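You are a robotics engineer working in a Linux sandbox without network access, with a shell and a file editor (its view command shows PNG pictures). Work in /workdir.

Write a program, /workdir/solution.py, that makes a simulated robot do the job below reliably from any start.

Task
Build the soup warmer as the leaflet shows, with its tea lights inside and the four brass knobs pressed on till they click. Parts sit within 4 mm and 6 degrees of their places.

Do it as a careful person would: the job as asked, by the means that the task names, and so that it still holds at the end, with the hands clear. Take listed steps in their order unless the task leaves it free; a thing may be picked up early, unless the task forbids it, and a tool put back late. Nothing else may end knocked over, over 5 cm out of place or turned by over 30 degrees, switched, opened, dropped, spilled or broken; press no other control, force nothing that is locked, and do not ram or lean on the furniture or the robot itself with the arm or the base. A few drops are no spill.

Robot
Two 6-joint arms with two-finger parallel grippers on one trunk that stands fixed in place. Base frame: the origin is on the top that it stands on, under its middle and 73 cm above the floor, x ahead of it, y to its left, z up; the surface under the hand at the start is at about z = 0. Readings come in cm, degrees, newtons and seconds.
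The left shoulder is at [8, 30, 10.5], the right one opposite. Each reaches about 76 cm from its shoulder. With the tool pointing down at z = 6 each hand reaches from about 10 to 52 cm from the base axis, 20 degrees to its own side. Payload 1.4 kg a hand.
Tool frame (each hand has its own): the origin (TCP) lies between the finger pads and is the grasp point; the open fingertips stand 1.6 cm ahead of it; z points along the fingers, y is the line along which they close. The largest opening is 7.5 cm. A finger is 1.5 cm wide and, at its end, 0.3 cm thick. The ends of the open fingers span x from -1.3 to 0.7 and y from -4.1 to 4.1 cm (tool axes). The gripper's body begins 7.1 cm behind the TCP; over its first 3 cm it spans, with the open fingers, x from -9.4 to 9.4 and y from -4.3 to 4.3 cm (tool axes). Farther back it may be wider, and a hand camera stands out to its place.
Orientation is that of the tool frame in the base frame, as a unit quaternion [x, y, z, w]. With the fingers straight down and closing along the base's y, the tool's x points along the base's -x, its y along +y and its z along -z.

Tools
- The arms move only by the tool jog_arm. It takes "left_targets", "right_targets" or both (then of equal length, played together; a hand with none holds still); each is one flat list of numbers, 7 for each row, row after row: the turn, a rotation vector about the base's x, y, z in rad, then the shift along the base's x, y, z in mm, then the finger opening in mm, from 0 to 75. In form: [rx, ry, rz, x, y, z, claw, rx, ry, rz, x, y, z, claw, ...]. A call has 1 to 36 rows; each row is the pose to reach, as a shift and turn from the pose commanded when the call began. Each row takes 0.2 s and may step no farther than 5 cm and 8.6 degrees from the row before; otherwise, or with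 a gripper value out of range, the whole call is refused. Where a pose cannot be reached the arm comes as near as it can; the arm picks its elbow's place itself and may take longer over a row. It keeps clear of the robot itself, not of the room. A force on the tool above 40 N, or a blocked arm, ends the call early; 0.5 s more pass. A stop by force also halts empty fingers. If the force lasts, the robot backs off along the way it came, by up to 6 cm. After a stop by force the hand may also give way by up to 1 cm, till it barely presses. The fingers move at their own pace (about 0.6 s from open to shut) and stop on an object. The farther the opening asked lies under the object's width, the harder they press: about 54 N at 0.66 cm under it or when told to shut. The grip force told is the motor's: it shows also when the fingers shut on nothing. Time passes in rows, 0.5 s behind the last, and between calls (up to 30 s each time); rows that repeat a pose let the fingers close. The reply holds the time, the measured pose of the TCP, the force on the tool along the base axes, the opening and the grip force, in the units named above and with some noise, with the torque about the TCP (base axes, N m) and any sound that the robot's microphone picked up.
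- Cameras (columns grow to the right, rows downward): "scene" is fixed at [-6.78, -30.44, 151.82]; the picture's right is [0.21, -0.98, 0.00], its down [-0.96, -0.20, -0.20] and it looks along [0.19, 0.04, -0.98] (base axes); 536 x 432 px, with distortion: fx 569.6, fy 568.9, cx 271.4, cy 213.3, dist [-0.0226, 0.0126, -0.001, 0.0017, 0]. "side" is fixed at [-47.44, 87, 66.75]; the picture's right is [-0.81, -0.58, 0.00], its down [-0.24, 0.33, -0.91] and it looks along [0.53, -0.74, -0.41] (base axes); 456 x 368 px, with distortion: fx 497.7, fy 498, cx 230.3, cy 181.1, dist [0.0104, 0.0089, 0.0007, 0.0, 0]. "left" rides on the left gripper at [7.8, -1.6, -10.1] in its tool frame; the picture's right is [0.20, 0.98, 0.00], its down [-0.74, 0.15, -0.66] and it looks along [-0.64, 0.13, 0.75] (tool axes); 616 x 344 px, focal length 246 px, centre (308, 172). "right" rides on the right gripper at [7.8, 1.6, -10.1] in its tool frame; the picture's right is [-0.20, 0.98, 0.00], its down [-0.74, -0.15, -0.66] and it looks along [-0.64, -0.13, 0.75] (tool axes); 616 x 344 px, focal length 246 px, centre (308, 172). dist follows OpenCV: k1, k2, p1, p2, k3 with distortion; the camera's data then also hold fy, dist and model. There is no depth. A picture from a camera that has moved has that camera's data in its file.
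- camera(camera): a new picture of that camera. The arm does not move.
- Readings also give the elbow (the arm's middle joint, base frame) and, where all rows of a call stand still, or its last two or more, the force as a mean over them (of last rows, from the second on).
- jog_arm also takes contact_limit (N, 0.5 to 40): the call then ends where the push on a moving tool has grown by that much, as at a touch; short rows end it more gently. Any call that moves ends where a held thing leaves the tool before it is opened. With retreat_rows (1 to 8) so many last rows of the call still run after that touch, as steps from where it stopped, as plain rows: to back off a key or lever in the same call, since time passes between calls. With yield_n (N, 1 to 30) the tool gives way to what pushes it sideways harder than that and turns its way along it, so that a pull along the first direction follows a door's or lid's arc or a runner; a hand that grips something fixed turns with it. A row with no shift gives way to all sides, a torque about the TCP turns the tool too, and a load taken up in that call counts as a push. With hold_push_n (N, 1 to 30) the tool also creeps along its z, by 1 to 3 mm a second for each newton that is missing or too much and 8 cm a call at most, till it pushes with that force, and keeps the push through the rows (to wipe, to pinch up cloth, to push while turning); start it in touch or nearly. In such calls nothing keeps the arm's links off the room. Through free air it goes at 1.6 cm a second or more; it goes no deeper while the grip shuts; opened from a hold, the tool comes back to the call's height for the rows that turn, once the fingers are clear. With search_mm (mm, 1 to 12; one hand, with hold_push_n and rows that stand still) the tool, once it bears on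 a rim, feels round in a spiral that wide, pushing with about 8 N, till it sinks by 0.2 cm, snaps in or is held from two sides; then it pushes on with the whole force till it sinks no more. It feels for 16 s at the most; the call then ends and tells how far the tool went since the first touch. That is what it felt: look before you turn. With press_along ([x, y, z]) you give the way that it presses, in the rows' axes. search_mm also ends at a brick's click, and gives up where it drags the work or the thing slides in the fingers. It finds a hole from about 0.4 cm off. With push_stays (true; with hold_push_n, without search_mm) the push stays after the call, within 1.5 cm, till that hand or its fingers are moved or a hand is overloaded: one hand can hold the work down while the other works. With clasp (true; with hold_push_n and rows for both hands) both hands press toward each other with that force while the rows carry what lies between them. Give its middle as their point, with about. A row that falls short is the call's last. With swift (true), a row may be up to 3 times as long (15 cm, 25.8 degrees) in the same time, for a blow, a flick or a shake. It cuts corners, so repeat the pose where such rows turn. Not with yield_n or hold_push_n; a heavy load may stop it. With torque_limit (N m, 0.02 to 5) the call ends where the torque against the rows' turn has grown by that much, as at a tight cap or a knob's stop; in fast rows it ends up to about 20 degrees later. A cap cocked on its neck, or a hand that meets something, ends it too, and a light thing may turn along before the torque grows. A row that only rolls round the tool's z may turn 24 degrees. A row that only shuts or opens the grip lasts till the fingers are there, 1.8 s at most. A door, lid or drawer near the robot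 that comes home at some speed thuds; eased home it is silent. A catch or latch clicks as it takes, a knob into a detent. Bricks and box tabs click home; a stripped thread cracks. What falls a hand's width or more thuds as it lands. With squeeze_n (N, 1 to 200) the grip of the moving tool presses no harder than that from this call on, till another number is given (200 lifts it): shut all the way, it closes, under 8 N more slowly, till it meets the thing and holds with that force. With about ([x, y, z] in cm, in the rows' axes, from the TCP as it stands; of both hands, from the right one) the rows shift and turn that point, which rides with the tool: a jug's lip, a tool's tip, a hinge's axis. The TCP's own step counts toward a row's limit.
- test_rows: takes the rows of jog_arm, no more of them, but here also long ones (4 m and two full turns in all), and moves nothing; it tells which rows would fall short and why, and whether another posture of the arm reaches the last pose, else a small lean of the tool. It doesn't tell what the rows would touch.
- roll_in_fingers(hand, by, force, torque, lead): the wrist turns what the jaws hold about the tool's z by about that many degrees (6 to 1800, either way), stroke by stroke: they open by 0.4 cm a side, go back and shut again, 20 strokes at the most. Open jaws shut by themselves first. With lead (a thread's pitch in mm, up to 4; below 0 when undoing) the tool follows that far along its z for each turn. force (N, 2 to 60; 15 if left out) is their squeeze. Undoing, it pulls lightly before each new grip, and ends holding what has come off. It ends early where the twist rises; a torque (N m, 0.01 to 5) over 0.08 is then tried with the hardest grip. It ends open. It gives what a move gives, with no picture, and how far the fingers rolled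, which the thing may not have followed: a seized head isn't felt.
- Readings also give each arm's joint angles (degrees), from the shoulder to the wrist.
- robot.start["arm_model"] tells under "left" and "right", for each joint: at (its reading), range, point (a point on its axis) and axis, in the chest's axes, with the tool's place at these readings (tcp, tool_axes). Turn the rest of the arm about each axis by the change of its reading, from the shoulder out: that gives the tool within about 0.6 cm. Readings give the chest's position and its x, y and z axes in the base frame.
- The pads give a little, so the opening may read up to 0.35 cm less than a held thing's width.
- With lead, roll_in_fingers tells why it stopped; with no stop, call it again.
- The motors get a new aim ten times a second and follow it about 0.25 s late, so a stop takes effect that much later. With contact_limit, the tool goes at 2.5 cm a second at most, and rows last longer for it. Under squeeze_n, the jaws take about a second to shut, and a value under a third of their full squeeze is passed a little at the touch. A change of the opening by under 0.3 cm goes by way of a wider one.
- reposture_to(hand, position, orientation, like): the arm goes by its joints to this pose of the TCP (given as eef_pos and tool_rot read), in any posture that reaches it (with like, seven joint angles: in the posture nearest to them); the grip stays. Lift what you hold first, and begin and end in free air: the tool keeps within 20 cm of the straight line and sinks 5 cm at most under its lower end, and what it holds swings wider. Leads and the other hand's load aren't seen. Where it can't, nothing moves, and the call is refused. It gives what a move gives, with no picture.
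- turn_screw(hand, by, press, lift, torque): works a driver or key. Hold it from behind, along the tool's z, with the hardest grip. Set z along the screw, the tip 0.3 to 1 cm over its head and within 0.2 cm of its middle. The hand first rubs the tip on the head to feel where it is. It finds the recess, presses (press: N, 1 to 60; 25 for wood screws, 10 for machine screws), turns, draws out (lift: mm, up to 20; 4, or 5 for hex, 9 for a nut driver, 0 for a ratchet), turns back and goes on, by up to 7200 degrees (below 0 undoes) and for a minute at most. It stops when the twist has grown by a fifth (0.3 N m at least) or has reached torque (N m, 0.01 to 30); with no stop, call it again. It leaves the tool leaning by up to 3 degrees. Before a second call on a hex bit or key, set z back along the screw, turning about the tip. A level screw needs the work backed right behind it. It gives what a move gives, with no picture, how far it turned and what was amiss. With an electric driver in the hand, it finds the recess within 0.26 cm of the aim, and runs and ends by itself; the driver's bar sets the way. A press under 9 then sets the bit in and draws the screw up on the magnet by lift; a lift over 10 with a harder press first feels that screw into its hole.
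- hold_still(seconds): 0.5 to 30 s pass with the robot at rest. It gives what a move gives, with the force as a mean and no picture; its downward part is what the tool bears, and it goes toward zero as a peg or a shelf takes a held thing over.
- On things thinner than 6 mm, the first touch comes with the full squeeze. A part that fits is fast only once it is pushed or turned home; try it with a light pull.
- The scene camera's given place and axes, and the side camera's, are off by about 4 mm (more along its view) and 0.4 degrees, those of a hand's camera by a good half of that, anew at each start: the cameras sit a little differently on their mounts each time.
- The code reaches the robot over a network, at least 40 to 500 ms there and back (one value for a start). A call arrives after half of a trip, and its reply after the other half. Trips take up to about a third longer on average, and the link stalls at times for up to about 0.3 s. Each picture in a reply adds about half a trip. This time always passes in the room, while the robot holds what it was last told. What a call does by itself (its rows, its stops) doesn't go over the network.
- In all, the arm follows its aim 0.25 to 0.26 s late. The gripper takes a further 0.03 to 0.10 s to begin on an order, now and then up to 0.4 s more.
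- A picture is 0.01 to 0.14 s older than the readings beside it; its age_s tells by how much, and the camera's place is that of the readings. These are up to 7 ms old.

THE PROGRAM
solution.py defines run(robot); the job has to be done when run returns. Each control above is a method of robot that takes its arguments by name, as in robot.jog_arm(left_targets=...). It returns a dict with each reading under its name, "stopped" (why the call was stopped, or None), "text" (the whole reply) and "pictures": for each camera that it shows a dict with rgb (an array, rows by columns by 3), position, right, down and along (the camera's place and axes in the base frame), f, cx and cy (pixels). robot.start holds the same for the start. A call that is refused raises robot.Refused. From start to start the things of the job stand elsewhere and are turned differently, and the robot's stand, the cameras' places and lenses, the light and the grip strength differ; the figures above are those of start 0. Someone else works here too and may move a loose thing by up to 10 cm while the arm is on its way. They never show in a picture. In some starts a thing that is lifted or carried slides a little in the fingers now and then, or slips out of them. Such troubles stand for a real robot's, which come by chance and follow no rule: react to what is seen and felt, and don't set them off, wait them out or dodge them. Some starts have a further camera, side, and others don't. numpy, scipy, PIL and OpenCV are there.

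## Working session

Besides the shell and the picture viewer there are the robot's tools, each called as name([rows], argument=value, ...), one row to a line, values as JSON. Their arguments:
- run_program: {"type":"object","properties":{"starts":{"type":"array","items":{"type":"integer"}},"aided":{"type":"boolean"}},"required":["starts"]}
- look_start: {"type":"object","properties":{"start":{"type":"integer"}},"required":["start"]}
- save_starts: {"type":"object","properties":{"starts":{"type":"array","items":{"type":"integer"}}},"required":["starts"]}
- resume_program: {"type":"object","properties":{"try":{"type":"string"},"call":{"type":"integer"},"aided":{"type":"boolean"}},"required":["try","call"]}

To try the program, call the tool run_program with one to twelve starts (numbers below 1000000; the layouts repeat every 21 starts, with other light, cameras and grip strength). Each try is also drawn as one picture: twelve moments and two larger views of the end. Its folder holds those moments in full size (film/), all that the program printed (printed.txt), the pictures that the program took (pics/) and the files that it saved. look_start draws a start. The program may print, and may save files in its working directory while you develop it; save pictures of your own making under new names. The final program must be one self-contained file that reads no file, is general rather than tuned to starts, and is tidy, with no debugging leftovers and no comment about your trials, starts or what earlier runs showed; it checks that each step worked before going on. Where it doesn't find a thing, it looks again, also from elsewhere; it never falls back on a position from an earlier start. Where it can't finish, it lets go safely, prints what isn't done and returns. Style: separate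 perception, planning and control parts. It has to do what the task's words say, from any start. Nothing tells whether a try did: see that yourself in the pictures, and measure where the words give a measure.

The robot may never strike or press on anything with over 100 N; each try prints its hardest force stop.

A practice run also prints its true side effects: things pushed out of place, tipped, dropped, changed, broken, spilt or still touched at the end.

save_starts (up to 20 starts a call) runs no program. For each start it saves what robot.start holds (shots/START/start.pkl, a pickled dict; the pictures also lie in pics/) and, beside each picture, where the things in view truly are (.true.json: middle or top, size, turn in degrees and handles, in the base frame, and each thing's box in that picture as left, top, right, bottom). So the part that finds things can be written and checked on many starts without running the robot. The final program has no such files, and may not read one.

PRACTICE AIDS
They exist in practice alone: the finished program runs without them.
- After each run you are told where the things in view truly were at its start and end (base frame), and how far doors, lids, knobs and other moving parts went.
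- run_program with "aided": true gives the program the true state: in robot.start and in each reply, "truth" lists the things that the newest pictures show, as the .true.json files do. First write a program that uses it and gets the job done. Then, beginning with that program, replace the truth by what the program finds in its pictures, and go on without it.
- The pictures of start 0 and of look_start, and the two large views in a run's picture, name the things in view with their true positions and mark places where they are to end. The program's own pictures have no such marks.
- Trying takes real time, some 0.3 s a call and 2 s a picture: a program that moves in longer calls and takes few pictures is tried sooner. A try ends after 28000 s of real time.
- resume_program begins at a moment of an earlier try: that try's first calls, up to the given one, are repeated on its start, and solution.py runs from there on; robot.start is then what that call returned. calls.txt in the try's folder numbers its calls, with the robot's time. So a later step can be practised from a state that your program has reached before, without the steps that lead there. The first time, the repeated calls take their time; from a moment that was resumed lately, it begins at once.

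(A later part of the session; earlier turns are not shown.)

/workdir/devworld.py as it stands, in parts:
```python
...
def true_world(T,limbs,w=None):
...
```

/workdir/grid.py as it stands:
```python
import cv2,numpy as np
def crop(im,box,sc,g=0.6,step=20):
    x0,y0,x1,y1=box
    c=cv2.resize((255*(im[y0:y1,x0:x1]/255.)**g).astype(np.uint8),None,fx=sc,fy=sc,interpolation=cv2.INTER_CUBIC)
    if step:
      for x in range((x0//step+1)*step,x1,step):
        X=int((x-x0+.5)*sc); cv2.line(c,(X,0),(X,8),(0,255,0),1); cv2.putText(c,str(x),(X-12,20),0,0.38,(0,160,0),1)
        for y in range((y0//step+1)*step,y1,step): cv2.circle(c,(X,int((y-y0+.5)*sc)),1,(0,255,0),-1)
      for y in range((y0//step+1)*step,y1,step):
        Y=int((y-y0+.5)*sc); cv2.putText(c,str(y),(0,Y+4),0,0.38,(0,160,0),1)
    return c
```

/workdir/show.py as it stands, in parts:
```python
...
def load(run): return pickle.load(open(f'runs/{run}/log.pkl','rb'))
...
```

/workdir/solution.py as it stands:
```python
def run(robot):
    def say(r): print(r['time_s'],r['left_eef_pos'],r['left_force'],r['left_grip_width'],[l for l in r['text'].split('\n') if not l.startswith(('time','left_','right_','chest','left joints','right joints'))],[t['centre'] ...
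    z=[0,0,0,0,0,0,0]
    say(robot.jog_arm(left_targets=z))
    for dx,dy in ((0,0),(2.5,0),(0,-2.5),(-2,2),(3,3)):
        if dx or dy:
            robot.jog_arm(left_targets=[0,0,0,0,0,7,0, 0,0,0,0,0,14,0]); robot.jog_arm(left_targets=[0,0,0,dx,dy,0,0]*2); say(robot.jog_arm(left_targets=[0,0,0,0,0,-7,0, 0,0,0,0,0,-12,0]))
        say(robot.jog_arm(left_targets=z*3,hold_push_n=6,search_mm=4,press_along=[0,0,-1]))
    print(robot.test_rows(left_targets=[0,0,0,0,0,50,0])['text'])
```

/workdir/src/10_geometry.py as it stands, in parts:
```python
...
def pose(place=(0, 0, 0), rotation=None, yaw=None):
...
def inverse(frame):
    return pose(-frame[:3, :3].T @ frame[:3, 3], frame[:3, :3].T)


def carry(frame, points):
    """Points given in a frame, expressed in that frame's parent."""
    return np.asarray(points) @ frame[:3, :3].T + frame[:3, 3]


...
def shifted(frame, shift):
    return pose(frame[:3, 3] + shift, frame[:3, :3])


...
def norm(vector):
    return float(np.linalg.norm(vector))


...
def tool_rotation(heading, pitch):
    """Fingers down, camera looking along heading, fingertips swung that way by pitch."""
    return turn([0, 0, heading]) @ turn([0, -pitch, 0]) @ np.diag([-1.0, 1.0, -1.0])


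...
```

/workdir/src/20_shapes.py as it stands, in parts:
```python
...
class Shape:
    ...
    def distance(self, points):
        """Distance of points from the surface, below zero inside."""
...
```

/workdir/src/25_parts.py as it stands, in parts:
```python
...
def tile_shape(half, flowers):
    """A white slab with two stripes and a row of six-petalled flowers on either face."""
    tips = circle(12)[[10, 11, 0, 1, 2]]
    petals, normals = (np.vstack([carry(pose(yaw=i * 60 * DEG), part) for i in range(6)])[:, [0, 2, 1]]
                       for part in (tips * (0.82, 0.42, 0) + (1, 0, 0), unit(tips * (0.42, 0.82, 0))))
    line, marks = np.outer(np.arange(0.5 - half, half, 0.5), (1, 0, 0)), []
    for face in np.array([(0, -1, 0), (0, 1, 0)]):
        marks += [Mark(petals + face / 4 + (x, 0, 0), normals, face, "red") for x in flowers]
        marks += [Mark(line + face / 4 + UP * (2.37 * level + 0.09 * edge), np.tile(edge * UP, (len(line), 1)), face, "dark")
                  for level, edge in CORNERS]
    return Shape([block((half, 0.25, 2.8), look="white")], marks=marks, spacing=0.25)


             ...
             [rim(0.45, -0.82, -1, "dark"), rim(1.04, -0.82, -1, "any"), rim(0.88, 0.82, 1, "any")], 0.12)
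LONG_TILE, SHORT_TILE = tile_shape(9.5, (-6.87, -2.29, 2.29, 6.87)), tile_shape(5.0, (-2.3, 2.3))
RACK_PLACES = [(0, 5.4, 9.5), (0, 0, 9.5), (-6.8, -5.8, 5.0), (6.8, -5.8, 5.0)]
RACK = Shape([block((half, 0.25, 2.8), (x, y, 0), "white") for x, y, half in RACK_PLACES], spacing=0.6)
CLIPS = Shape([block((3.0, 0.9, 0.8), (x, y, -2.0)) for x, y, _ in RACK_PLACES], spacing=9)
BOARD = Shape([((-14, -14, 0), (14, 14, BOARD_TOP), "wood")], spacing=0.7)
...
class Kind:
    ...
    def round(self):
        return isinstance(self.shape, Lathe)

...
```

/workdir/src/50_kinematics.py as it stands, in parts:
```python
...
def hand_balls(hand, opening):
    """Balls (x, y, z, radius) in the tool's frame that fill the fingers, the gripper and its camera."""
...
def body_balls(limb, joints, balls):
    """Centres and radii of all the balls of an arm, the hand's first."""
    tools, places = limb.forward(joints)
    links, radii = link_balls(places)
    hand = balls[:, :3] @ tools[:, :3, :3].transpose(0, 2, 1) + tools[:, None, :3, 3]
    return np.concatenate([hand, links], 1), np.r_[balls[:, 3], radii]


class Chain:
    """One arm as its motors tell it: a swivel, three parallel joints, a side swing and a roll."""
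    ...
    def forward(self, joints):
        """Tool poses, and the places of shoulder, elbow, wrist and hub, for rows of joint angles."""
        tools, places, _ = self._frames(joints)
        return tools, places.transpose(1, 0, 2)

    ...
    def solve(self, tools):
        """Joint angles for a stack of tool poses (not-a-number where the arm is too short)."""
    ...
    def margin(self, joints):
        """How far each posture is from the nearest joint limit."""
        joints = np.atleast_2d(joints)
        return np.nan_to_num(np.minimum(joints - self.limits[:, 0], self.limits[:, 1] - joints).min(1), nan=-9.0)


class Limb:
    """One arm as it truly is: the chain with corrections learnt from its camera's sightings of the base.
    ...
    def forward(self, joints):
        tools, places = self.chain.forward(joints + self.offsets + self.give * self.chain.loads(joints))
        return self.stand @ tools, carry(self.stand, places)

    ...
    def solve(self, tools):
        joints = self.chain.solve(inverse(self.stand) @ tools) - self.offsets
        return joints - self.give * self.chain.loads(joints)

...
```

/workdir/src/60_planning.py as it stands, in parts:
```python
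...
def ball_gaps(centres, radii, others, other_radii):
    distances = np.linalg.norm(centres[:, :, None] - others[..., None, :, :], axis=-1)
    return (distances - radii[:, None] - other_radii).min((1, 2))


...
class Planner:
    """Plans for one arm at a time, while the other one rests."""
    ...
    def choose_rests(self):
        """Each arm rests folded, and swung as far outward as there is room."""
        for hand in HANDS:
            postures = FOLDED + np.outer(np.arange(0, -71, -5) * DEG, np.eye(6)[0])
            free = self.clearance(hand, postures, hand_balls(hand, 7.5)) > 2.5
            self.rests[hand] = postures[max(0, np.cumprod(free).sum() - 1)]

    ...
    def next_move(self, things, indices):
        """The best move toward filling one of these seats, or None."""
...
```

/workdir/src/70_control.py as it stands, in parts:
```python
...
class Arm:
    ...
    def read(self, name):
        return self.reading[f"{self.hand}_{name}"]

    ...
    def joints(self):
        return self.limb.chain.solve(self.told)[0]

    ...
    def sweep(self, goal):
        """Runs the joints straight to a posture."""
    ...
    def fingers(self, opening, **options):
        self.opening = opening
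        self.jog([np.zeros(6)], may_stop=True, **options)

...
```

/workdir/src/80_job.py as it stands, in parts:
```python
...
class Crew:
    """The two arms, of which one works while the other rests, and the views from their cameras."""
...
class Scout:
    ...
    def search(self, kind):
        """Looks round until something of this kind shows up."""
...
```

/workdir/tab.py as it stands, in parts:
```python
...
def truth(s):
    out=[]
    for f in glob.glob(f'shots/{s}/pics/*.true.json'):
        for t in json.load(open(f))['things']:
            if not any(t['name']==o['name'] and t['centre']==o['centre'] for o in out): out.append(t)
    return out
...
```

View /workdir/v/a.png

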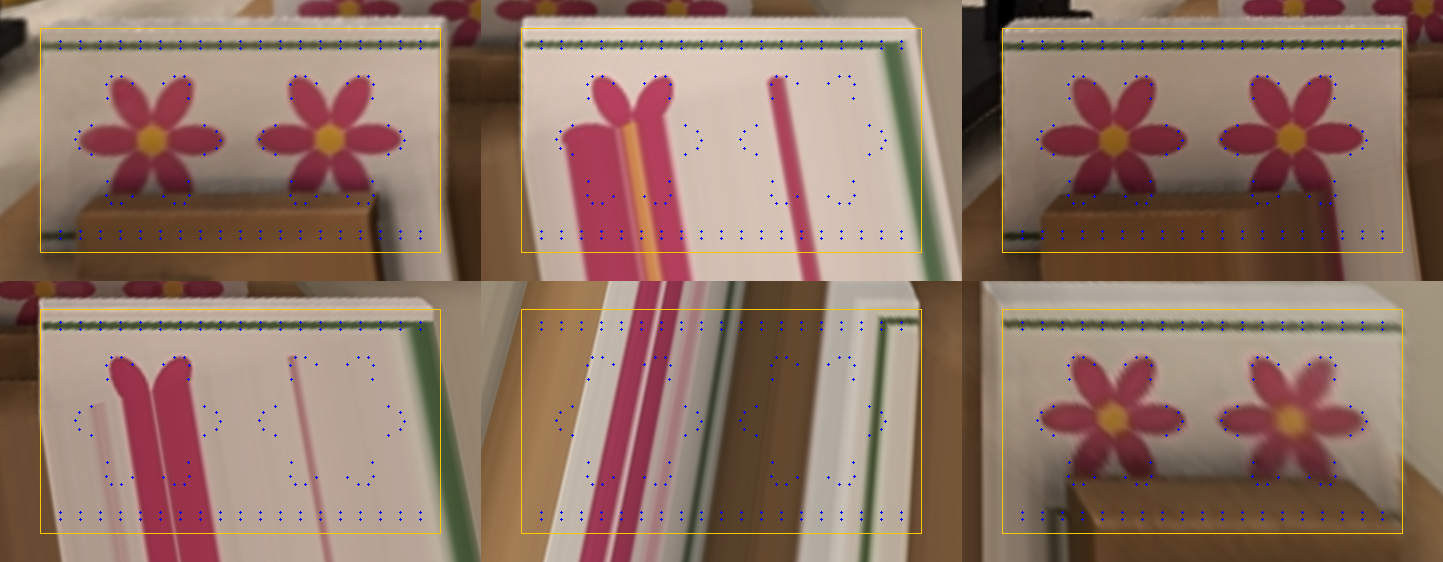

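```bash
cd /workdir; sed -i 's/tile_shape(5.0, (-2.3, 2.3))/tile_shape(5.0, (-2.22, 2.22))/; s/(0.82, 0.42, 0)/(0.82, 0.39, 0)/; s/(0.42, 0.82, 0)/(0.39, 0.82, 0)/; s/block((3.0, 0.9, 0.8)/block((3.5, 0.9, 0.8)/' src/25_parts.py; cat devworld.py t_plan.py tab.py; cat t_self.py; python3 -c "
import json;d=json.load(open('shots/1/pics/000_scene.true.json'));print(d if len(str(d))<1500 else str(d)[:1500])"
```

```text
KIND_OF={'candle cup':CUPS,'tea light':LIGHTS,'long flower tile':LONG_TILES,'short flower tile':SHORT_TILES,'warmer grate':GRATES,'brass corner knob':KNOBS}
def true_world(T,limbs,w=None):
    w=w or World([l.chain.foot for l in limbs.values()]); get=lambda n:[t for t in T if t['name']==n]
    b=get('warmer base')[0]; w.base=pose(b['centre'][:2]+[0],yaw=b['yaw']*DEG)
    g=get('warmer grate')[0]; tl=sorted(get('long flower tile'),key=lambda t:t['centre'][0])[0]
    rack=pose(tl['centre'],yaw=tl['yaw']*DEG)
    w.boards=[pose([t['centre'][0]-6,t['centre'][1],0],yaw=t['yaw']*DEG) for t in (g,tl)]
    w.fixtures+=[(LEAFLET,pose([g['centre'][0]+9.5,(g['centre'][1]+tl['centre'][1])/2,0],LEAFLET_LEAN)),(CLIPS,rack)]
    for t in T:
        if t['name'] not in KIND_OF: continue
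        k=KIND_OF[t['name']]; c=np.array(t['centre'],float); F=pose(c,yaw=t['yaw']*DEG)
        if k.round:
            c[2]-=.05+.1*(k is LIGHTS); d=t['yaw']*DEG
            if 0<t['tilt']<60:
                B=min(w.boards,key=lambda B:apart(B,F)); l=carry(inverse(B),c); i=abs(l[:2]).argmax(); v=B[:3,i]*np.sign(l[i]); d=math.atan2(v[1],v[0])
            F=pose(c,turn([0,t['tilt']*DEG,0]),yaw=d)
        w.loose.append(Thing(k,F))
    return w
exec(open('dev.py').read()); exec(open('devworld.py').read())
from tab import truth
for s in range(int(sys.argv[1]),int(sys.argv[2])):
    st=pickle.load(open(f'shots/{s}/start.pkl','rb')); limbs={h:Limb(h,Chain(st['arm_model'][h],np.array([0,0,10.5]))) for h in HANDS}
    w=true_world(truth(s),limbs); P=Planner(limbs,w); t0=time.time(); out=[]; Q={h:REST for h in HANDS}
    def go(h,T,balls,wo=None):
        q=limbs[h].solve(T)[0]; p=P.path(h,Q[h],q,balls,wo); Q[h]=q
        if p is None: out.append('NOPATH')
    for k in BUILD_ORDER:
        out.append('|')
        for n in range(12):
            idx=[i for i in range(len(k.seats)) if (k,i) not in w.seated]; th=[t for t in w.loose if t.kind is k]
            if not idx: break
            m=P.next_move(th,idx)
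            if m:
                pt=lambda T:math.copysign(angle_between(T[:3,2],-UP),-T[2,0])/DEG; t,i=m.thing,m.index
                out.append(f"{m.hand[0]}{pt(m.pick@m.grip):.0f}"+(f">{pt(m.place@m.grip):.0f}({m.place[0,3]:.0f},{m.place[1,3]:.0f},T{tilt_of(m.place)/DEG:.0f})" if i is None else '')+(f"/{m.cost:.1f}" if m.cost>2.3 else ''))
                go(m.hand,raised(m.pick@m.grip,HOVER),hand_balls(m.hand,k.opening))
                go(m.hand,raised(m.place@m.grip,k.entry+2),np.vstack([hand_balls(m.hand,k.width),held_balls(k.shape,inverse(m.grip))]),t)
                if i is None:
                    t.frame=pointed(m.place,UP if tilt_of(m.place)<.5 else unit(m.place[:3,2]*(1,1,0))); continue
            else: t,i=th[0],idx[0]; out.append(f"X({t.frame[0,3]:.0f},{t.frame[1,3]:.0f},T{tilt_of(t.frame)/DEG:.0f})")
            w.loose.remove(t); w.seated[k,i]=k.seats[i]
    print(s,' '.join(out),f'{time.time()-t0:.0f}s')
import json,glob,pickle,sys
def truth(s):
    out=[]
    for f in glob.glob(f'shots/{s}/pics/*.true.json'):
        for t in json.load(open(f))['things']:
            if not any(t['name']==o['name'] and t['centre']==o['centre'] for o in out): out.append(t)
    return out
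if __name__=='__main__':
  for s in range(int(sys.argv[1]),int(sys.argv[2])):
    T=truth(s); d=pickle.load(open(f'shots/{s}/start.pkl','rb'))
    print('---',s,list(d['pictures']), d['chest position'])
    for n in ['warmer base','warmer grate','long flower tile','short flower tile','candle cup','tea light','brass corner knob']:
        print('  ',n[:12].ljust(12),' '.join(f"({t['centre'][0]:.0f},{t['centre'][1]:.0f},{t['centre'][2]}"+(f" y{t['yaw']:.0f}" if 'warmer' in n or 'tile' in n or t['tilt'] else '')+(f" T{t['tilt']}" if t['tilt'] else '')+")" for t in T if t['name']==n))
exec(open('dev.py').read())
import re
for run in sorted(glob.glob('runs/011*')):
    L=pickle.load(open(run+'/log.pkl','rb')); S=L['start']; limbs={h:Limb(h,Chain(S['arm_model'][h],np.array(S['chest position']))) for h in HANDS}; last=-9
    for i,(n,k,e) in enumerate(L['calls']):
        m=re.search(r'(left|right) hand out of reach.*?row \d+: ([^;]*);',e['text'])
        if not m: continue
        if i-last<25: continue
        last=i; h=m[1]; o=HANDS[h=='left']; B={}
        for a in HANDS:
            q=limbs[a].chain.solve(pose(e[a+'_eef_pos'],Rotation.from_quat(e[a+'_tool_rot']).as_matrix())); B[a]=body_balls(limbs[a],q,hand_balls(a,e[a+'_grip_width']))
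        c,r=B[h][0][0],B[h][1]; c2,r2=B[o][0][0],B[o][1]; D=np.linalg.norm(c[:,None]-c2[None],axis=2)-r[:,None]-r2; a,b=np.unravel_index(D.argmin(),D.shape)
        t=TRUNK.distance(c)-r; p=POLE.distance(carry(inverse(POLE_FRAME),c))-r; N=len(c)
        print(run[9:],i+1,h[0],m[2][15:],f'other {D.min():.1f} ({a-N},{b-len(c2)}) trunk {t.min():.1f} ({t.argmin()-N}) pole {p.min():.1f} ({p.argmin()-N})',e[h+'_eef_pos'])
{'time_s': 0.0, 'things': [{'name': 'warmer base', 'centre': [38.4, 20.1, 4.8], 'size': [23.0, 14.0, 9.6], 'yaw': -90.0, 'tilt': 0, 'foot_top_z': [0.0, 9.6], 'box': [211, 120, 308, 189]}, {'name': 'candle cup', 'centre': [5.6, 59.8, 0.9], 'size': [4.8, 4.8, 1.7], 'yaw': 49.0, 'tilt': 0, 'foot_top_z': [0.0, 1.7], 'box': [160, 330, 180, 350]}, {'name': 'tea light', 'centre': [12.4, 46.4, 0.9], 'size': [3.8, 3.8, 1.7], 'yaw': 116.0, 'tilt': 0, 'foot_top_z': [0.0, 1.7], 'box': [201, 285, 216, 300]}, {'name': 'candle cup', 'centre': [14.5, 24.9, 0.9], 'size': [4.8, 4.8, 1.7], 'yaw': -168.0, 'tilt': 0, 'foot_top_z': [0.0, 1.7], 'box': [277, 240, 291, 259]}, {'name': 'tea light', 'centre': [16.9, 67.9, 0.9], 'size': [3.8, 3.8, 1.7], 'yaw': -2.0, 'tilt': 0, 'foot_top_z': [0.0, 1.7], 'box': [116, 304, 132, 321]}, {'name': 'candle cup', 'centre': [20.7, 49.3, 1.8], 'size': [4.8, 4.8, 1.7], 'yaw': 124.0, 'tilt': 0, 'foot_top_z': [0.9, 2.6], 'box': [175, 258, 195, 277]}, {'name': 'tea light', 'centre': [18.7, 17.2, 0.9], 'size': [3.8, 3.8, 1.7], 'yaw': 103.0, 'tilt': 0, 'foot_top_z': [0.0, 1.7], 'box': [294, 217, 308, 232]}, {'name': 'long flower tile', 'centre': [44.2, -10.5, 3.7], 'size': [19.0, 0.5, 5.6], 'yaw': -90.0, 'tilt': 0, 'foot_top_z': [0.9, 6.5], 'box': [318, 84, 382, 120]}, {'name': 'long flower tile', 'centre': [38.8, -10.5, 3.7], 'size': [19.0, 0.5, 5.6],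 'yaw': -90.0, 'tilt': 0, 'foot_top_z': [0.9, 6.5], 'box': [327, 100, 391, 136]}, {'name': 'short flower tile', 'centre'
```

```bash
cd /workdir; python3 - <<'E'
s=open('devworld.py').read()
s=s.replace("    w.fixtures+=","    w.middle=(w.boards[0][:3,3]+w.boards[1][:3,3])/2\n    w.fixtures+=")
open('devworld.py','w').write(s)
s=open('t_plan.py').read()
s=s.replace("w=true_world(truth(s),limbs); P=Planner(limbs,w); t0=time.time(); out=[]; Q={h:REST for h in HANDS}","T=truth(s); T+=[t for t in (truth(s+21) if s<19 else []) if not any(t['name']==o['name'] and norm(np.subtract(t['centre'],o['centre']))<1.5 for o in T)]\n    w=true_world(T,limbs); P=Planner(limbs,w); P.choose_rests(); t0=time.time(); out=[str(len(w.loose))]; Q=dict(P.rests)")
s=s.replace("            if not idx: break\n            m=P.next_move(th,idx)","            if not idx or not th: break\n            P.daring=0; m=P.next_move(th,idx)\n            if not m: P.daring=.3; m=P.next_move(th,idx); out.append('!')")
open('t_plan.py','w').write(s)
E
export OMP_NUM_THREADS=1; (timeout 560 python3 t_plan.py 0 11 > v/p1.txt 2>&1 &  timeout 560 python3 t_plan.py 11 21 > v/p2.txt 2>&1; wait); cat v/p1.txt v/p2.txt
```

```text
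0 15 | r-0 r5 r5 | r-0 r5 l5>5(15,-6,T0)/2.4 r-0 | r-0/3.7 r5/4.1 | r10/2.3 r10/2.4 | r25 | r10 r10 r-20 r-0>-0(18,-6,T90)/5.0 l45>-45(18,-6,T0)/4.4 r10 41s
1 15 | l5 l5 l-10 | l-0 l-0 l5 | l20/4.4 r35/4.6 | l15/2.4 l30/3.0 | l10 | l5 r-8 r35/2.4 r40>-40(21,9,T100)/9.0 r35>-45(21,9,T10)/5.7 l10 34s
2 15 | l5 l5 l10 | l-0 r5 l5 | r10/3.8 r15/4.2 | r10/2.5 r35/3.9 | l10 | l5 r10 l10 r-16 35s
3 15 | l-0 l5 l-0 | l-0 l-0 l10/2.4 | l15/3.8 l25/4.3 | l10/2.3 l25/2.8 | l10 | l5 r20 l40/2.9 r45/3.4 26s
4 15 | r5 l10 r15 | r17 l10 l-2/2.5 | r5/3.6 r10/3.9 | r5/2.5 r15/2.6 | l25 | r5 r-11 r12 r-40>50(15,-6,T90)/7.3 l50>-30(15,-6,T10)/4.7 r15 34s
5 15 | r5 r-0 r20 | r-0 r-0 r10/2.4 | r5/3.4 r10/3.6 | r5/2.6 r10/2.9 | r25 | r5 r5 r10 r-15/2.3 31s
6 15 | l10 l10 l10 | r24 l10/2.3 l10/2.4 | r5/3.5 r5/3.6 | r5/2.5 r10/2.6 | l15 | r5 r10 r5 r-5 35s
7 15 | r5 l10 r-0 | r-0 l10/2.3 l-12>10(18,6,T0)/2.6 r5 | r5/3.6 r5/3.7 | r5/2.4 r10/2.4 | r35 | r5 r10 r-15 ! X(34,-26,T90) 23s
8 15 | r5 r-0 l10 | l5 l10/2.5 l15/2.9 | r5/3.6 r15/4.0 | r10/2.5 r20/2.9 | l20 | r-2 r-5 r-32/3.1 r-40>50(15,-3,T90)/7.2 l45>-35(15,-3,T10)/4.8 l15 43s
9 15 | l5 r5 l5 | l5 l20/2.4 l-20/4.0 | r5/3.8 r15/4.2 | r10/2.5 r30/3.5 | l15 | l5 r5 r-15 r-40>50(15,-3,T90)/6.8 l50>-40(15,-3,T0)/4.4 l10 44s
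10 15 | l-0 l-0 l-0 | l-0 l-5/2.7 NOPATH l20/2.8 | l20/4.1 r30/4.3 | l15/2.4 l30/2.9 | l10 | l5 l5 l10 l10 41s
11 15 | l-4 r-0 l10 | l5 l10/2.3 l20>-10(12,9,T0)/2.7 r5 | r5/3.6 r10/3.8 | r5/2.5 r20/3.0 | l15 | r5 l10 r10 r-30/2.9 41s
12 15 | l-0 l-0 l15 | l-0 l-0 l-0 | r25/4.2 l20/4.2 | l15/2.4 l30/2.9 | l10 | l5 l10 l10 l15 36s
13 15 | r-0 r5 r10 | r-0 r5 l-19>10(18,-9,T0)/2.7 r-0 | r5/3.6 r10/3.9 | r10/2.3 r15/2.5 | r25 | r5 r10 r6 r25 29s
14 15 | l-0 l-0 l6 | l-0 l-0 l5 | l15/4.4 r35/4.6 | l10/2.3 l25/2.8 | l10 | l5 l10 r35/2.6 ! r-27>55(21,-6,T10)/6.3 l10 28s
15 15 | l5 l-0 l10 | l-0 l-0 l5 | r15/3.7 r25/4.3 | r10/2.7 l25/2.7 | l10 | l10 r15 r7 l-9 32s
16 15 | l-0 l-0 l-0 | l-0 l-0 l10/2.8 | l20/3.9 r25/4.1 | l15/2.4 r25/3.0 | l5 | l5 l5 l10 l10 35s
17 15 | r5 r10 l10 | r5 l10/2.4 r20/2.9 | r5/3.6 r15/3.9 | r10/2.5 r25/3.0 | l25 | r5 r10 r25 r-30>50(18,-6,T100)/7.9 l45>-45(18,-6,T0)/4.6 r20 35s
18 15 | l-0 l5 l-15/2.7 | l-0 l-0 l5 | l20/3.8 l30/4.3 | r20/2.7 l15/2.8 | l5 | l10 l5 l10 l25 22s
19 15 | r5 l10 l10 | l5 l5 r10 | r10/3.8 r15/4.0 | r10/2.6 l35/4.3 | l15 | r10 r10 r25 r30/2.5 27s
20 15 | r-0 r5 l20 | r10 r5 r10/2.4 | r5/3.6 r10/3.7 | r10/2.4 r10/2.5 | r25 | r5 r5 r10 ! r-15>-0(15,-3,T90)/5.5 r45>-35(15,-3,T10)/4.1 r10 38s
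```

```bash
cd /workdir; cat > exp/probe_self.py <<'E'

import pickle,re,time
def run(robot):
    crew=Crew(robot); rng=np.random.default_rng(0); out=[]
    for arm in crew.arms.values(): arm.sweep(arm.joints-(0,15*DEG,0,0,0,0))
    for arm in crew.arms.values(): arm.sweep(FOLDED)
    for arm in crew.arms.values(): arm.fingers(7.0)
    B={h:body_balls(crew.limbs[h],crew.arms[h].joints[None],hand_balls(h,7.0)) for h in HANDS}
    def dist(h,q):
        hb=hand_balls(h,7.0); c,r=body_balls(crew.limbs[h],q,hb); n=len(hb); o=B[HANDS[h=='left']]
        t=(TRUNK.distance(c.reshape(-1,3)).reshape(c.shape[:2])-r).min(1); p=(POLE.distance(carry(inverse(POLE_FRAME),c.reshape(-1,3))).reshape(c.shape[:2])-r).min(1)
        f=(ARM_FOOT.distance((c[:,:n]-crew.limbs[h].chain.foot).reshape(-1,3)).reshape(len(c),n)-r[:n]).min(1)
        return np.c_[t,p,ball_gaps(c,r,o[0][0],o[1]),np.minimum(f,ball_gaps(c[:,:n],r[:n],c[:,n:n+6],r[n:n+6]))]
    t0=time.time()
    while len(out)<900 and time.time()-t0<900:
        h=HANDS[len(out)%2]; arm=crew.arms[h]; ch=arm.limb.chain; which=(len(out)//2)%5; sg=1 if h=='left' else -1
        for _ in range(4000):
            c=[(0,0),(0,0),(0,0),(8,-30*sg),(8,30*sg)][which]
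            p=np.r_[c+rng.uniform(-1,1,2)*(16,16,16,30,20)[which],rng.uniform(1,4) if rng.random()<.7 else rng.uniform(4,16)]
            T=pose(p,tool_rotation(rng.uniform(0,6.28),rng.uniform(-25,45)*DEG)); q=ch.solve(T)[0]
            if not ch.margin(q)[0]>3*DEG: continue
            d=dist(h,q[None])[0]; k=d.argmin()
            if not(-2<d[k]<0 and k in ([0,1],[0,1],[0,1],[2],[3])[which]): continue
            T0=shifted(T,np.r_[rng.normal(0,7,2),abs(rng.normal(0,3))]); q0=ch.solve(T0)[0]
            if not ch.margin(q0)[0]>3*DEG or norm(q0-q)>1.2 or not 5.5<dist(h,q0[None]).min()<9: continue
            mid=np.r_[q0[0],FOLDED[1:]]
            Q=np.vstack([np.linspace(arm.joints,q0,11)[1:],np.linspace(q0,q,27)[1:]]); D=dist(h,Q)
            if D[:10].min()>5: break
        else: out.append(None); continue
        rows=[np.r_[s[3:],10*s[:3],70] for s in (gap(arm.told,t) for t in ch.forward(Q)[0])]
        try: txt=robot.test_rows(**{h+'_targets':np.ravel(rows).tolist()})['text']
        except robot.Refused as e: txt='REF '+str(e)
        out.append((h,Q,D,txt))
    pickle.dump((out,{h:a.joints for h,a in crew.arms.items()},{k:v for k,v in robot.start.items() if k!='pictures'}),open('self.pkl','wb'))
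    for o in out[:3]: print(o and o[3][:600])
E
cat src/*.py exp/probe_self.py > solution.py
```

```text
(no output)
```

run_program(starts=[2], aided=true)

```text
start 2: the program ran to its end; ended at 472 s after 39 calls; force stops 0; side effects: none; picture: runs/013_start2/film.png
truly, at the start (base frame, cm): warmer base middle [32.3, 2.2, 4.8], turned -87.0 degrees; candle cup middle [21.7, 40.4, 1.8], turned 83.0 degrees; tea light middle [25.4, 33.1, 1.8], turned 68.0 degrees; candle cup middle [36.2, 51.4, 0.9], turned -147.0 degrees; tea light middle [9.4, 13.3, 0.9], turned -9.0 degrees; candle cup middle [19.1, 22.5, 1.8], turned -32.0 degrees; tea light middle [16.5, -8.6, 0.9], turned -57.0 degrees; long flower tile middle [44.2, -30.5, 3.7], turned -90.0 degrees; long flower tile middle [38.8, -30.5, 3.7], turned -90.0 degrees; short flower tile middle [33.0, -23.7, 3.7], turned -90.0 degrees; short flower tile middle [33.0, -37.3, 3.7], turned -90.0 degrees; warmer grate middle [39.0, 30.5, 2.4], turned -90.0 degrees; brass corner knob middle [42.1, -17.1, 1.8], turned 78.0 degrees; brass corner knob middle [19.4, 8.4, 0.9], turned -148.0 degrees; brass corner knob middle [15.9, -1.3, 0.9], turned -15.0 degrees; brass corner knob middle [20.1, -45.7, 1.3], turned -170.0 degrees
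truly, at the end (base frame, cm): warmer base middle [32.3, 2.2, 4.8], turned -87.0 degrees; candle cup middle [21.7, 40.4, 1.8], turned 83.0 degrees; tea light middle [25.4, 33.1, 1.8], turned 68.0 degrees; candle cup middle [36.2, 51.4, 0.9], turned -147.0 degrees; tea light middle [9.4, 13.3, 0.9], turned -9.0 degrees; candle cup middle [19.1, 22.5, 1.8], turned -32.0 degrees; tea light middle [16.5, -8.6, 0.9], turned -57.0 degrees; long flower tile middle [44.2, -30.5, 3.7], turned -90.0 degrees; long flower tile middle [38.8, -30.5, 3.7], turned -90.0 degrees; short flower tile middle [33.0, -23.7, 3.7], turned -90.0 degrees; short flower tile middle [33.0, -37.3, 3.7], turned -90.0 degrees; warmer grate middle [39.0, 30.5, 2.4], turned -90.0 degrees; brass corner knob middle [42.1, -17.1, 1.8], turned 78.0 degrees; brass corner knob middle [19.4, 8.4, 0.9], turned -148.0 degrees; brass corner knob middle [15.9, -1.3, 0.9], turned -15.0 degrees; brass corner knob middle [20.1, -45.7, 1.3], turned -170.0 degrees
every row is in reach
None
left hand would fall short: row 29, 30, 31, 32, 33, 34, 35, 36 (row 29: the arm would meet the robot's body; short by 0.7 cm and 0.0 degrees; no clear posture reaches the last pose from here; it does with the tool turned by [-5.0, 30.0, 0.0] degrees about the base axes)
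```

```bash
cd /workdir; cat > t_self2.py <<'E'
exec(open('dev.py').read()); import re,collections
out,rest,S=pickle.load(open('runs/013_start2/self.pkl','rb')); out=[o for o in out if o]
limbs={h:Limb(h,Chain(S['arm_model'][h],np.array(S['chest position']))) for h in HANDS}
R=collections.defaultdict(list)
for h,Q,D,txt in out:
    m=re.search(r'short: row (\d+).*?\(row \d+: ([^;]*);',txt); k=D[-1].argmin()
    if not m: R[k,txt[:20]].append((D[-1,k],h,Q[-1],None)); continue
    i=int(m[1])-1; R[k,m[2]].append((D[max(i-1,0):i+1,k].mean(),h,Q[max(i-1,0):i+1].mean(0),i))
if __name__=='__main__' and sys.argv[0].endswith('t_self2.py'):
  for k in sorted(R): v=np.array([x[0] for x in R[k]]); print(['trunk','pole','other','own'][k[0]],k[1],len(v),np.percentile(v,[0,5,25,50,75,95,100]))
E
python3 t_self2.py
```

```text
trunk every row is in reac 9 [-1.91 -1.73 -1.14 -0.88 -0.35 -0.27 -0.25]
trunk the arm would meet the robot's body 12 [-1.28 -1.27 -0.83 -0.36  0.24  0.45  0.46]
pole every row is in reac 3 [-0.99 -0.97 -0.89 -0.78 -0.45 -0.18 -0.11]
pole the arm would meet the robot's body 5 [-2.03 -1.88 -1.27  1.32  2.33  2.85  2.97]
other the arm would meet the other arm 2 [1.39 1.62 2.54 3.68 4.82 5.74 5.96]
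other the arm would meet the robot's body 2 [1.29 1.39 1.75 2.22 2.68 3.04 3.14]
```

```bash
cd /workdir; cat > exp/mkprobe.py <<'E'
exec(open('dev.py').read())
_,rest,S=pickle.load(open('runs/013_start2/self.pkl','rb')); limbs={h:Limb(h,Chain(S['arm_model'][h],np.array(S['chest position']))) for h in HANDS}
HB={h:hand_balls(h,7.0) for h in HANDS}; B={h:body_balls(limbs[h],rest[h][None],HB[h]) for h in HANDS}
def dist(h,q):
    c,r=body_balls(limbs[h],q,HB[h]); n=len(HB[h]); o=B[HANDS[h=='left']]
    t=(TRUNK.distance(c.reshape(-1,3)).reshape(c.shape[:2])-r).min(1); p=(POLE.distance(carry(inverse(POLE_FRAME),c.reshape(-1,3))).reshape(c.shape[:2])-r).min(1)
    f=(ARM_FOOT.distance((c[:,:n]-limbs[h].chain.foot).reshape(-1,3)).reshape(len(c),n)-r[:n]).min(1)
    return np.c_[t,p,ball_gaps(c[:,::-2],r[::-2],o[0][0,::-2],o[1][::-2]),np.minimum(f,ball_gaps(c[:,:n],r[:n],c[:,n:n+6],r[n:n+6]))]
if sys.argv[0].endswith('mkprobe.py'):
  rng=np.random.default_rng(0); P=[]; print(dist('left',rest['left'][None]))
  for h,sg in (('left',1),('right',-1)):
    ch=limbs[h].chain
    for c,w,ks,N in (((0,0),16,[0],110),((0,0),16,[1],110),((12,-20*sg),20,[2],50),((8,30*sg),20,[3],110)):
      got=0; t0=time.time()
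      while got<N and time.time()-t0<55:
        T=np.array([pose(np.r_[c+rng.uniform(-1,1,2)*w,rng.uniform(1,4) if rng.random()<.7 else rng.uniform(4,20)],tool_rotation(rng.uniform(0,6.28),rng.uniform(-25,45)*DEG)) for _ in range(300)])
        q=ch.solve(T); ok=ch.margin(q)>3*DEG; T,q=T[ok],q[ok]
        if not len(q): continue
        d=dist(h,q); ok=(d.min(1)>-3)&(d.min(1)<-.5)&np.isin(d.argmin(1),ks)
        for t,q1 in zip(T[ok],q[ok]):
            q0=q1+rng.normal(0,1,(30,6))*np.radians([15,12,12,12,6,0]); q0=q0[ch.margin(q0)>3*DEG]
            if not len(q0): continue
            d0=dist(h,q0); q0=q0[(d0>(6,6,7,4)).all(1)]
            if not len(q0): continue
            q0=q0[np.linalg.norm(q0-q1,axis=1).argmin()]
            if (dist(h,np.linspace(rest[h],q0,8))>(5,5,6,2)).all(): P.append((h,q0.round(4).tolist(),q1.round(4).tolist())); got+=1
      print(h,ks,got,flush=True)
  open('exp/probe_self.py','w').write('\nP='+repr(P)+'''
import pickle
def run(robot):
    crew=Crew(robot); out=[]
    for arm in crew.arms.values(): arm.sweep(arm.joints-(0,15*DEG,0,0,0,0))
    for arm in crew.arms.values(): arm.sweep(FOLDED)
    for h,q0,q1 in P:
        arm=crew.arms[h]; Q=np.vstack([np.linspace(arm.joints,q0,9)[1:],np.linspace(q0,q1,29)[1:]])
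        rows=[np.r_[s[3:],10*s[:3],70] for s in (gap(arm.told,t) for t in arm.limb.chain.forward(Q)[0])]
        try: txt=robot.test_rows(**{h+'_targets':np.ravel(rows).tolist()})['text']
        except robot.Refused as e: txt='REF '+str(e)
        out.append((h,Q,txt))
    pickle.dump((out,{h:a.joints for h,a in crew.arms.items()},{k:v for k,v in robot.start.items() if k!='pictures'}),open('self.pkl','wb'))
''')
E
OMP_NUM_THREADS=1 python3 exp/mkprobe.py; cat src/*.py exp/probe_self.py > solution.py
```

```text
[[21.85 22.41 50.29  3.41]]
left [0] 114
left [1] 117
left [2] 52
left [3] 116
right [0] 115
right [1] 115
right [2] 50
right [3] 114
```

run_program(starts=[2], aided=true)

```text
start 2: the program ran to its end; ended at 56 s after 797 calls; force stops 0; side effects: none; picture: runs/014_start2/film.png
truly, at the start (base frame, cm): warmer base middle [32.3, 2.2, 4.8], turned -87.0 degrees; candle cup middle [21.7, 40.4, 1.8], turned 83.0 degrees; tea light middle [25.4, 33.1, 1.8], turned 68.0 degrees; candle cup middle [36.2, 51.4, 0.9], turned -147.0 degrees; tea light middle [9.4, 13.3, 0.9], turned -9.0 degrees; candle cup middle [19.1, 22.5, 1.8], turned -32.0 degrees; tea light middle [16.5, -8.6, 0.9], turned -57.0 degrees; long flower tile middle [44.2, -30.5, 3.7], turned -90.0 degrees; long flower tile middle [38.8, -30.5, 3.7], turned -90.0 degrees; short flower tile middle [33.0, -23.7, 3.7], turned -90.0 degrees; short flower tile middle [33.0, -37.3, 3.7], turned -90.0 degrees; warmer grate middle [39.0, 30.5, 2.4], turned -90.0 degrees; brass corner knob middle [42.1, -17.1, 1.8], turned 78.0 degrees; brass corner knob middle [19.4, 8.4, 0.9], turned -148.0 degrees; brass corner knob middle [15.9, -1.3, 0.9], turned -15.0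 degrees; brass corner knob middle [20.1, -45.7, 1.3], turned -170.0 degrees
truly, at the end (base frame, cm): warmer base middle [32.3, 2.2, 4.8], turned -87.0 degrees; candle cup middle [21.7, 40.4, 1.8], turned 83.0 degrees; tea light middle [25.4, 33.1, 1.8], turned 68.0 degrees; candle cup middle [36.2, 51.4, 0.9], turned -147.0 degrees; tea light middle [9.4, 13.3, 0.9], turned -9.0 degrees; candle cup middle [19.1, 22.5, 1.8], turned -32.0 degrees; tea light middle [16.5, -8.6, 0.9], turned -57.0 degrees; long flower tile middle [44.2, -30.5, 3.7], turned -90.0 degrees; long flower tile middle [38.8, -30.5, 3.7], turned -90.0 degrees; short flower tile middle [33.0, -23.7, 3.7], turned -90.0 degrees; short flower tile middle [33.0, -37.3, 3.7], turned -90.0 degrees; warmer grate middle [39.0, 30.5, 2.4], turned -90.0 degrees; brass corner knob middle [42.1, -17.1, 1.8], turned 78.0 degrees; brass corner knob middle [19.4, 8.4, 0.9], turned -148.0 degrees; brass corner knob middle [15.9, -1.3, 0.9], turned -15.0 degrees; brass corner knob middle [20.1, -45.7, 1.3], turned -170.0 degrees
```

```bash
cd /workdir; cat > t_self2.py <<'E'
exec(open('exp/mkprobe.py').read()); import re,collections
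out,rest,S=pickle.load(open('runs/014_start2/self.pkl','rb'))
R=collections.defaultdict(list)
for h,Q,txt in out:
    m=re.search(r'short: row (\d+).*?\(row \d+: ([^;]*);',txt); D=dist(h,Q); k=D[-1].argmin()
    if not m: R[k,txt[:20]].append((D[-1,k],h,Q[-1],None)); continue
    i=int(m[1])-1; i0=max(i-2,0)
    sh=re.search(r'short by ([\d.]+) cm',txt)
    R[k,m[2]+('' if i>8 else ' EARLY')].append((D[i0:i+1,k].mean(),h,Q[i0:i+1].mean(0),i,float(sh[1]) if sh else 0))
if sys.argv[0].endswith('t_self2.py'):
  for k in sorted(R): v=np.array([x[0] for x in R[k]]); print(['trunk','pole','other','own'][k[0]],k[1],len(v),np.percentile(v,[0,5,25,50,75,95,100]))
  for k in sorted(R):
    if 'meet' not in k[1] or len(R[k])<15: continue
    G=collections.defaultdict(list)
    for d,h,q,*_ in R[k]:
        c,r=body_balls(limbs[h],q[None],HB[h]); c=c[0]; o=B[HANDS[h=='left']]; n=len(HB[h])
        e=[TRUNK.distance(c)-r,POLE.distance(carry(inverse(POLE_FRAME),c))-r,(np.linalg.norm(c[:,None]-o[0][0][None],axis=2)-r[:,None]-o[1]).min(1),np.r_[np.minimum(ARM_FOOT.distance(c[:n]-limbs[h].chain.foot),(np.linalg.norm(c[:n,None]-c[None,n:n+6],axis=2)-r[n:n+6]).min(1))-r[:n]]][k[0]]
        i=e.argmin(); G['link%d'%(i-n) if i>=n else 'cam' if i>=n-4 else 'motor' if i>=n-7 else 'rail' if i>=n-23 else 'finger%d'%HB[h][i,2]].append(d)
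    print(k); [print('    ',g,len(v),np.percentile(v,[0,25,50,75,100])) for g,v in sorted(G.items())]
E
OMP_NUM_THREADS=1 python3 t_self2.py
```

```text
trunk every row is in reac 5 [-1.61 -1.5  -1.08 -0.77 -0.77 -0.76 -0.76]
trunk joint 4 at its end (1 is at the shoulder) EARLY 4 [11.25 11.37 11.85 12.72 13.91 15.11 15.41]
trunk joint 6 at its end (1 is at the shoulder) 2 [2.49 2.56 2.84 3.19 3.54 3.82 3.89]
trunk joint 6 at its end (1 is at the shoulder) EARLY 2 [ 7.96  8.1   8.68  9.39 10.11 10.69 10.83]
trunk the arm would meet the other arm EARLY 1 [9.87 9.87 9.87 9.87 9.87 9.87 9.87]
trunk the arm would meet the robot's body 215 [-1.8  -1.1  -0.31  0.15  0.7   2.51  6.9 ]
pole every row is in reac 31 [-1.99 -1.87 -1.28 -0.98 -0.75 -0.57 -0.57]
pole joint 4 at its end (1 is at the shoulder) 3 [2.54 2.75 3.59 4.64 6.   7.09 7.36]
pole joint 4 at its end (1 is at the shoulder) EARLY 4 [ 8.03  8.57 10.75 12.12 12.85 13.47 13.62]
pole joint 4, 6 at its end (1 is at the shoulder) 1 [4.95 4.95 4.95 4.95 4.95 4.95 4.95]
pole joint 6 at its end (1 is at the shoulder) 7 [2.71 2.86 3.45 4.33 6.27 6.59 6.69]
pole joint 6 at its end (1 is at the shoulder) EARLY 5 [ 9.3   9.64 11.01 11.17 12.94 14.51 14.91]
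pole the arm would meet the other arm 5 [2.38 3.23 6.61 7.2  7.33 8.47 8.75]
pole the arm would meet the other arm EARLY 2 [ 9.26  9.58 10.85 12.45 14.05 15.32 15.64]
pole the arm would meet the robot's body 169 [-2.35 -1.52 -0.99 -0.42  1.    4.74 10.65]
pole the arm would meet the robot's body EARLY 5 [ 9.78  9.82  9.98 11.36 11.92 12.07 12.11]
other every row is in reac 1 [-1.44 -1.44 -1.44 -1.44 -1.44 -1.44 -1.44]
other the arm would meet the other arm 49 [ 0.79  1.41  3.18  4.59  6.12  8.99 10.13]
other the arm would meet the other arm EARLY 25 [ 8.3  10.99 11.4  12.22 12.59 14.02 15.33]
other the arm would meet the robot's body 19 [ 2.8   4.15  6.41  7.69  9.53 10.41 11.67]
other the arm would meet the robot's body EARLY 8 [ 9.01  9.11 10.46 12.21 12.7  13.76 14.04]
own every row is in reac 13 [-1.2  -1.01 -0.8  -0.67 -0.57 -0.54 -0.53]
own joint 4 at its end (1 is at the shoulder) EARLY 4 [4.2  4.36 5.   5.28 6.07 7.91 8.36]
own joint 4, 6 at its end (1 is at the shoulder) EARLY 1 [5.24 5.24 5.24 5.24 5.24 5.24 5.24]
own joint 6 at its end (1 is at the shoulder) EARLY 2 [4.53 4.58 4.79 5.05 5.32 5.53 5.58]
own the arm would meet the robot's body 210 [-1.2  -0.92 -0.54  0.03  0.58  1.67  3.58]
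(np.int64(0), "the arm would meet the robot's body")
     cam 41 [-1.8  -1.09 -0.58  0.05  6.15]
     finger-1 1 [-0.36 -0.36 -0.36 -0.36 -0.36]
     finger-3 9 [-0.47 -0.32 -0.29  0.77  2.29]
     finger-4 25 [-0.68 -0.05  0.29  0.76  4.27]
     finger-5 81 [-0.73 -0.11  0.22  0.64  3.78]
     finger0 8 [-0.31  0.47  0.6   1.41  6.9 ]
     finger1 30 [-0.62  0.13  0.46  0.74  3.44]
     rail 20 [-1.74 -0.44 -0.04  0.39  2.1 ]
(np.int64(1), "the arm would meet the robot's body")
     cam 78 [-1.67 -1.17 -0.92 -0.47  5.77]
     finger-1 1 [0.41 0.41 0.41 0.41 0.41]
     finger-4 4 [0.84 1.15 1.5  1.93 2.47]
     finger-5 40 [-1.   -0.45  0.05  1.18  8.09]
     finger1 3 [-0.77 -0.37  0.03  0.65  1.27]
     link10 1 [-0.62 -0.62 -0.62 -0.62 -0.62]
     link5 1 [6.08 6.08 6.08 6.08 6.08]
     link6 2 [ 7.22  8.08  8.94  9.79 10.65]
     link7 4 [3.43 4.21 5.75 7.32 8.22]
     link8 8 [-2.35 -1.3  -0.4   1.34  3.25]
     link9 4 [-1.71 -1.56 -1.32 -0.85  0.  ]
     rail 23 [-2.08  0.22  0.79  1.6   4.81]
(np.int64(2), 'the arm would meet the other arm')
     cam 4 [0.81 1.96 2.86 3.73 4.76]
     finger-5 3 [2.3  2.97 3.65 5.83 8.01]
     link10 15 [ 2.08  3.35  4.44  6.58 10.13]
     link11 10 [3.32 4.57 5.31 5.97 8.22]
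     motor 9 [2.62 4.11 4.86 7.46 9.49]
     rail 8 [0.79 2.14 3.05 4.97 7.22]
(np.int64(2), 'the arm would meet the other arm EARLY')
     finger-5 3 [10.97 11.6  12.22 12.38 12.53]
     link10 12 [11.05 11.21 12.18 12.59 13.8 ]
     motor 6 [11.59 12.13 12.45 13.7  15.33]
     rail 4 [ 8.3  11.04 12.03 12.29 12.89]
(np.int64(2), "the arm would meet the robot's body")
     cam 2 [6.16 6.54 6.93 7.31 7.69]
     finger-5 2 [2.8  3.91 5.02 6.13 7.25]
     link10 5 [ 6.65  6.84  8.01  9.36 11.67]
     link11 1 [9.71 9.71 9.71 9.71 9.71]
     rail 9 [ 4.3   5.8   8.53  9.88 10.27]
(np.int64(3), "the arm would meet the robot's body")
     cam 87 [-1.2  -0.77 -0.6  -0.39  1.05]
     finger-4 3 [-0.4  -0.34 -0.29 -0.22 -0.15]
     finger-5 85 [-0.2   0.16  0.47  0.85  2.7 ]
     finger0 9 [-0.53 -0.06  0.79  2.15  3.58]
     finger1 12 [-0.45  0.41  0.79  1.19  1.9 ]
     rail 14 [-0.87 -0.18  0.29  0.6   1.24]
```

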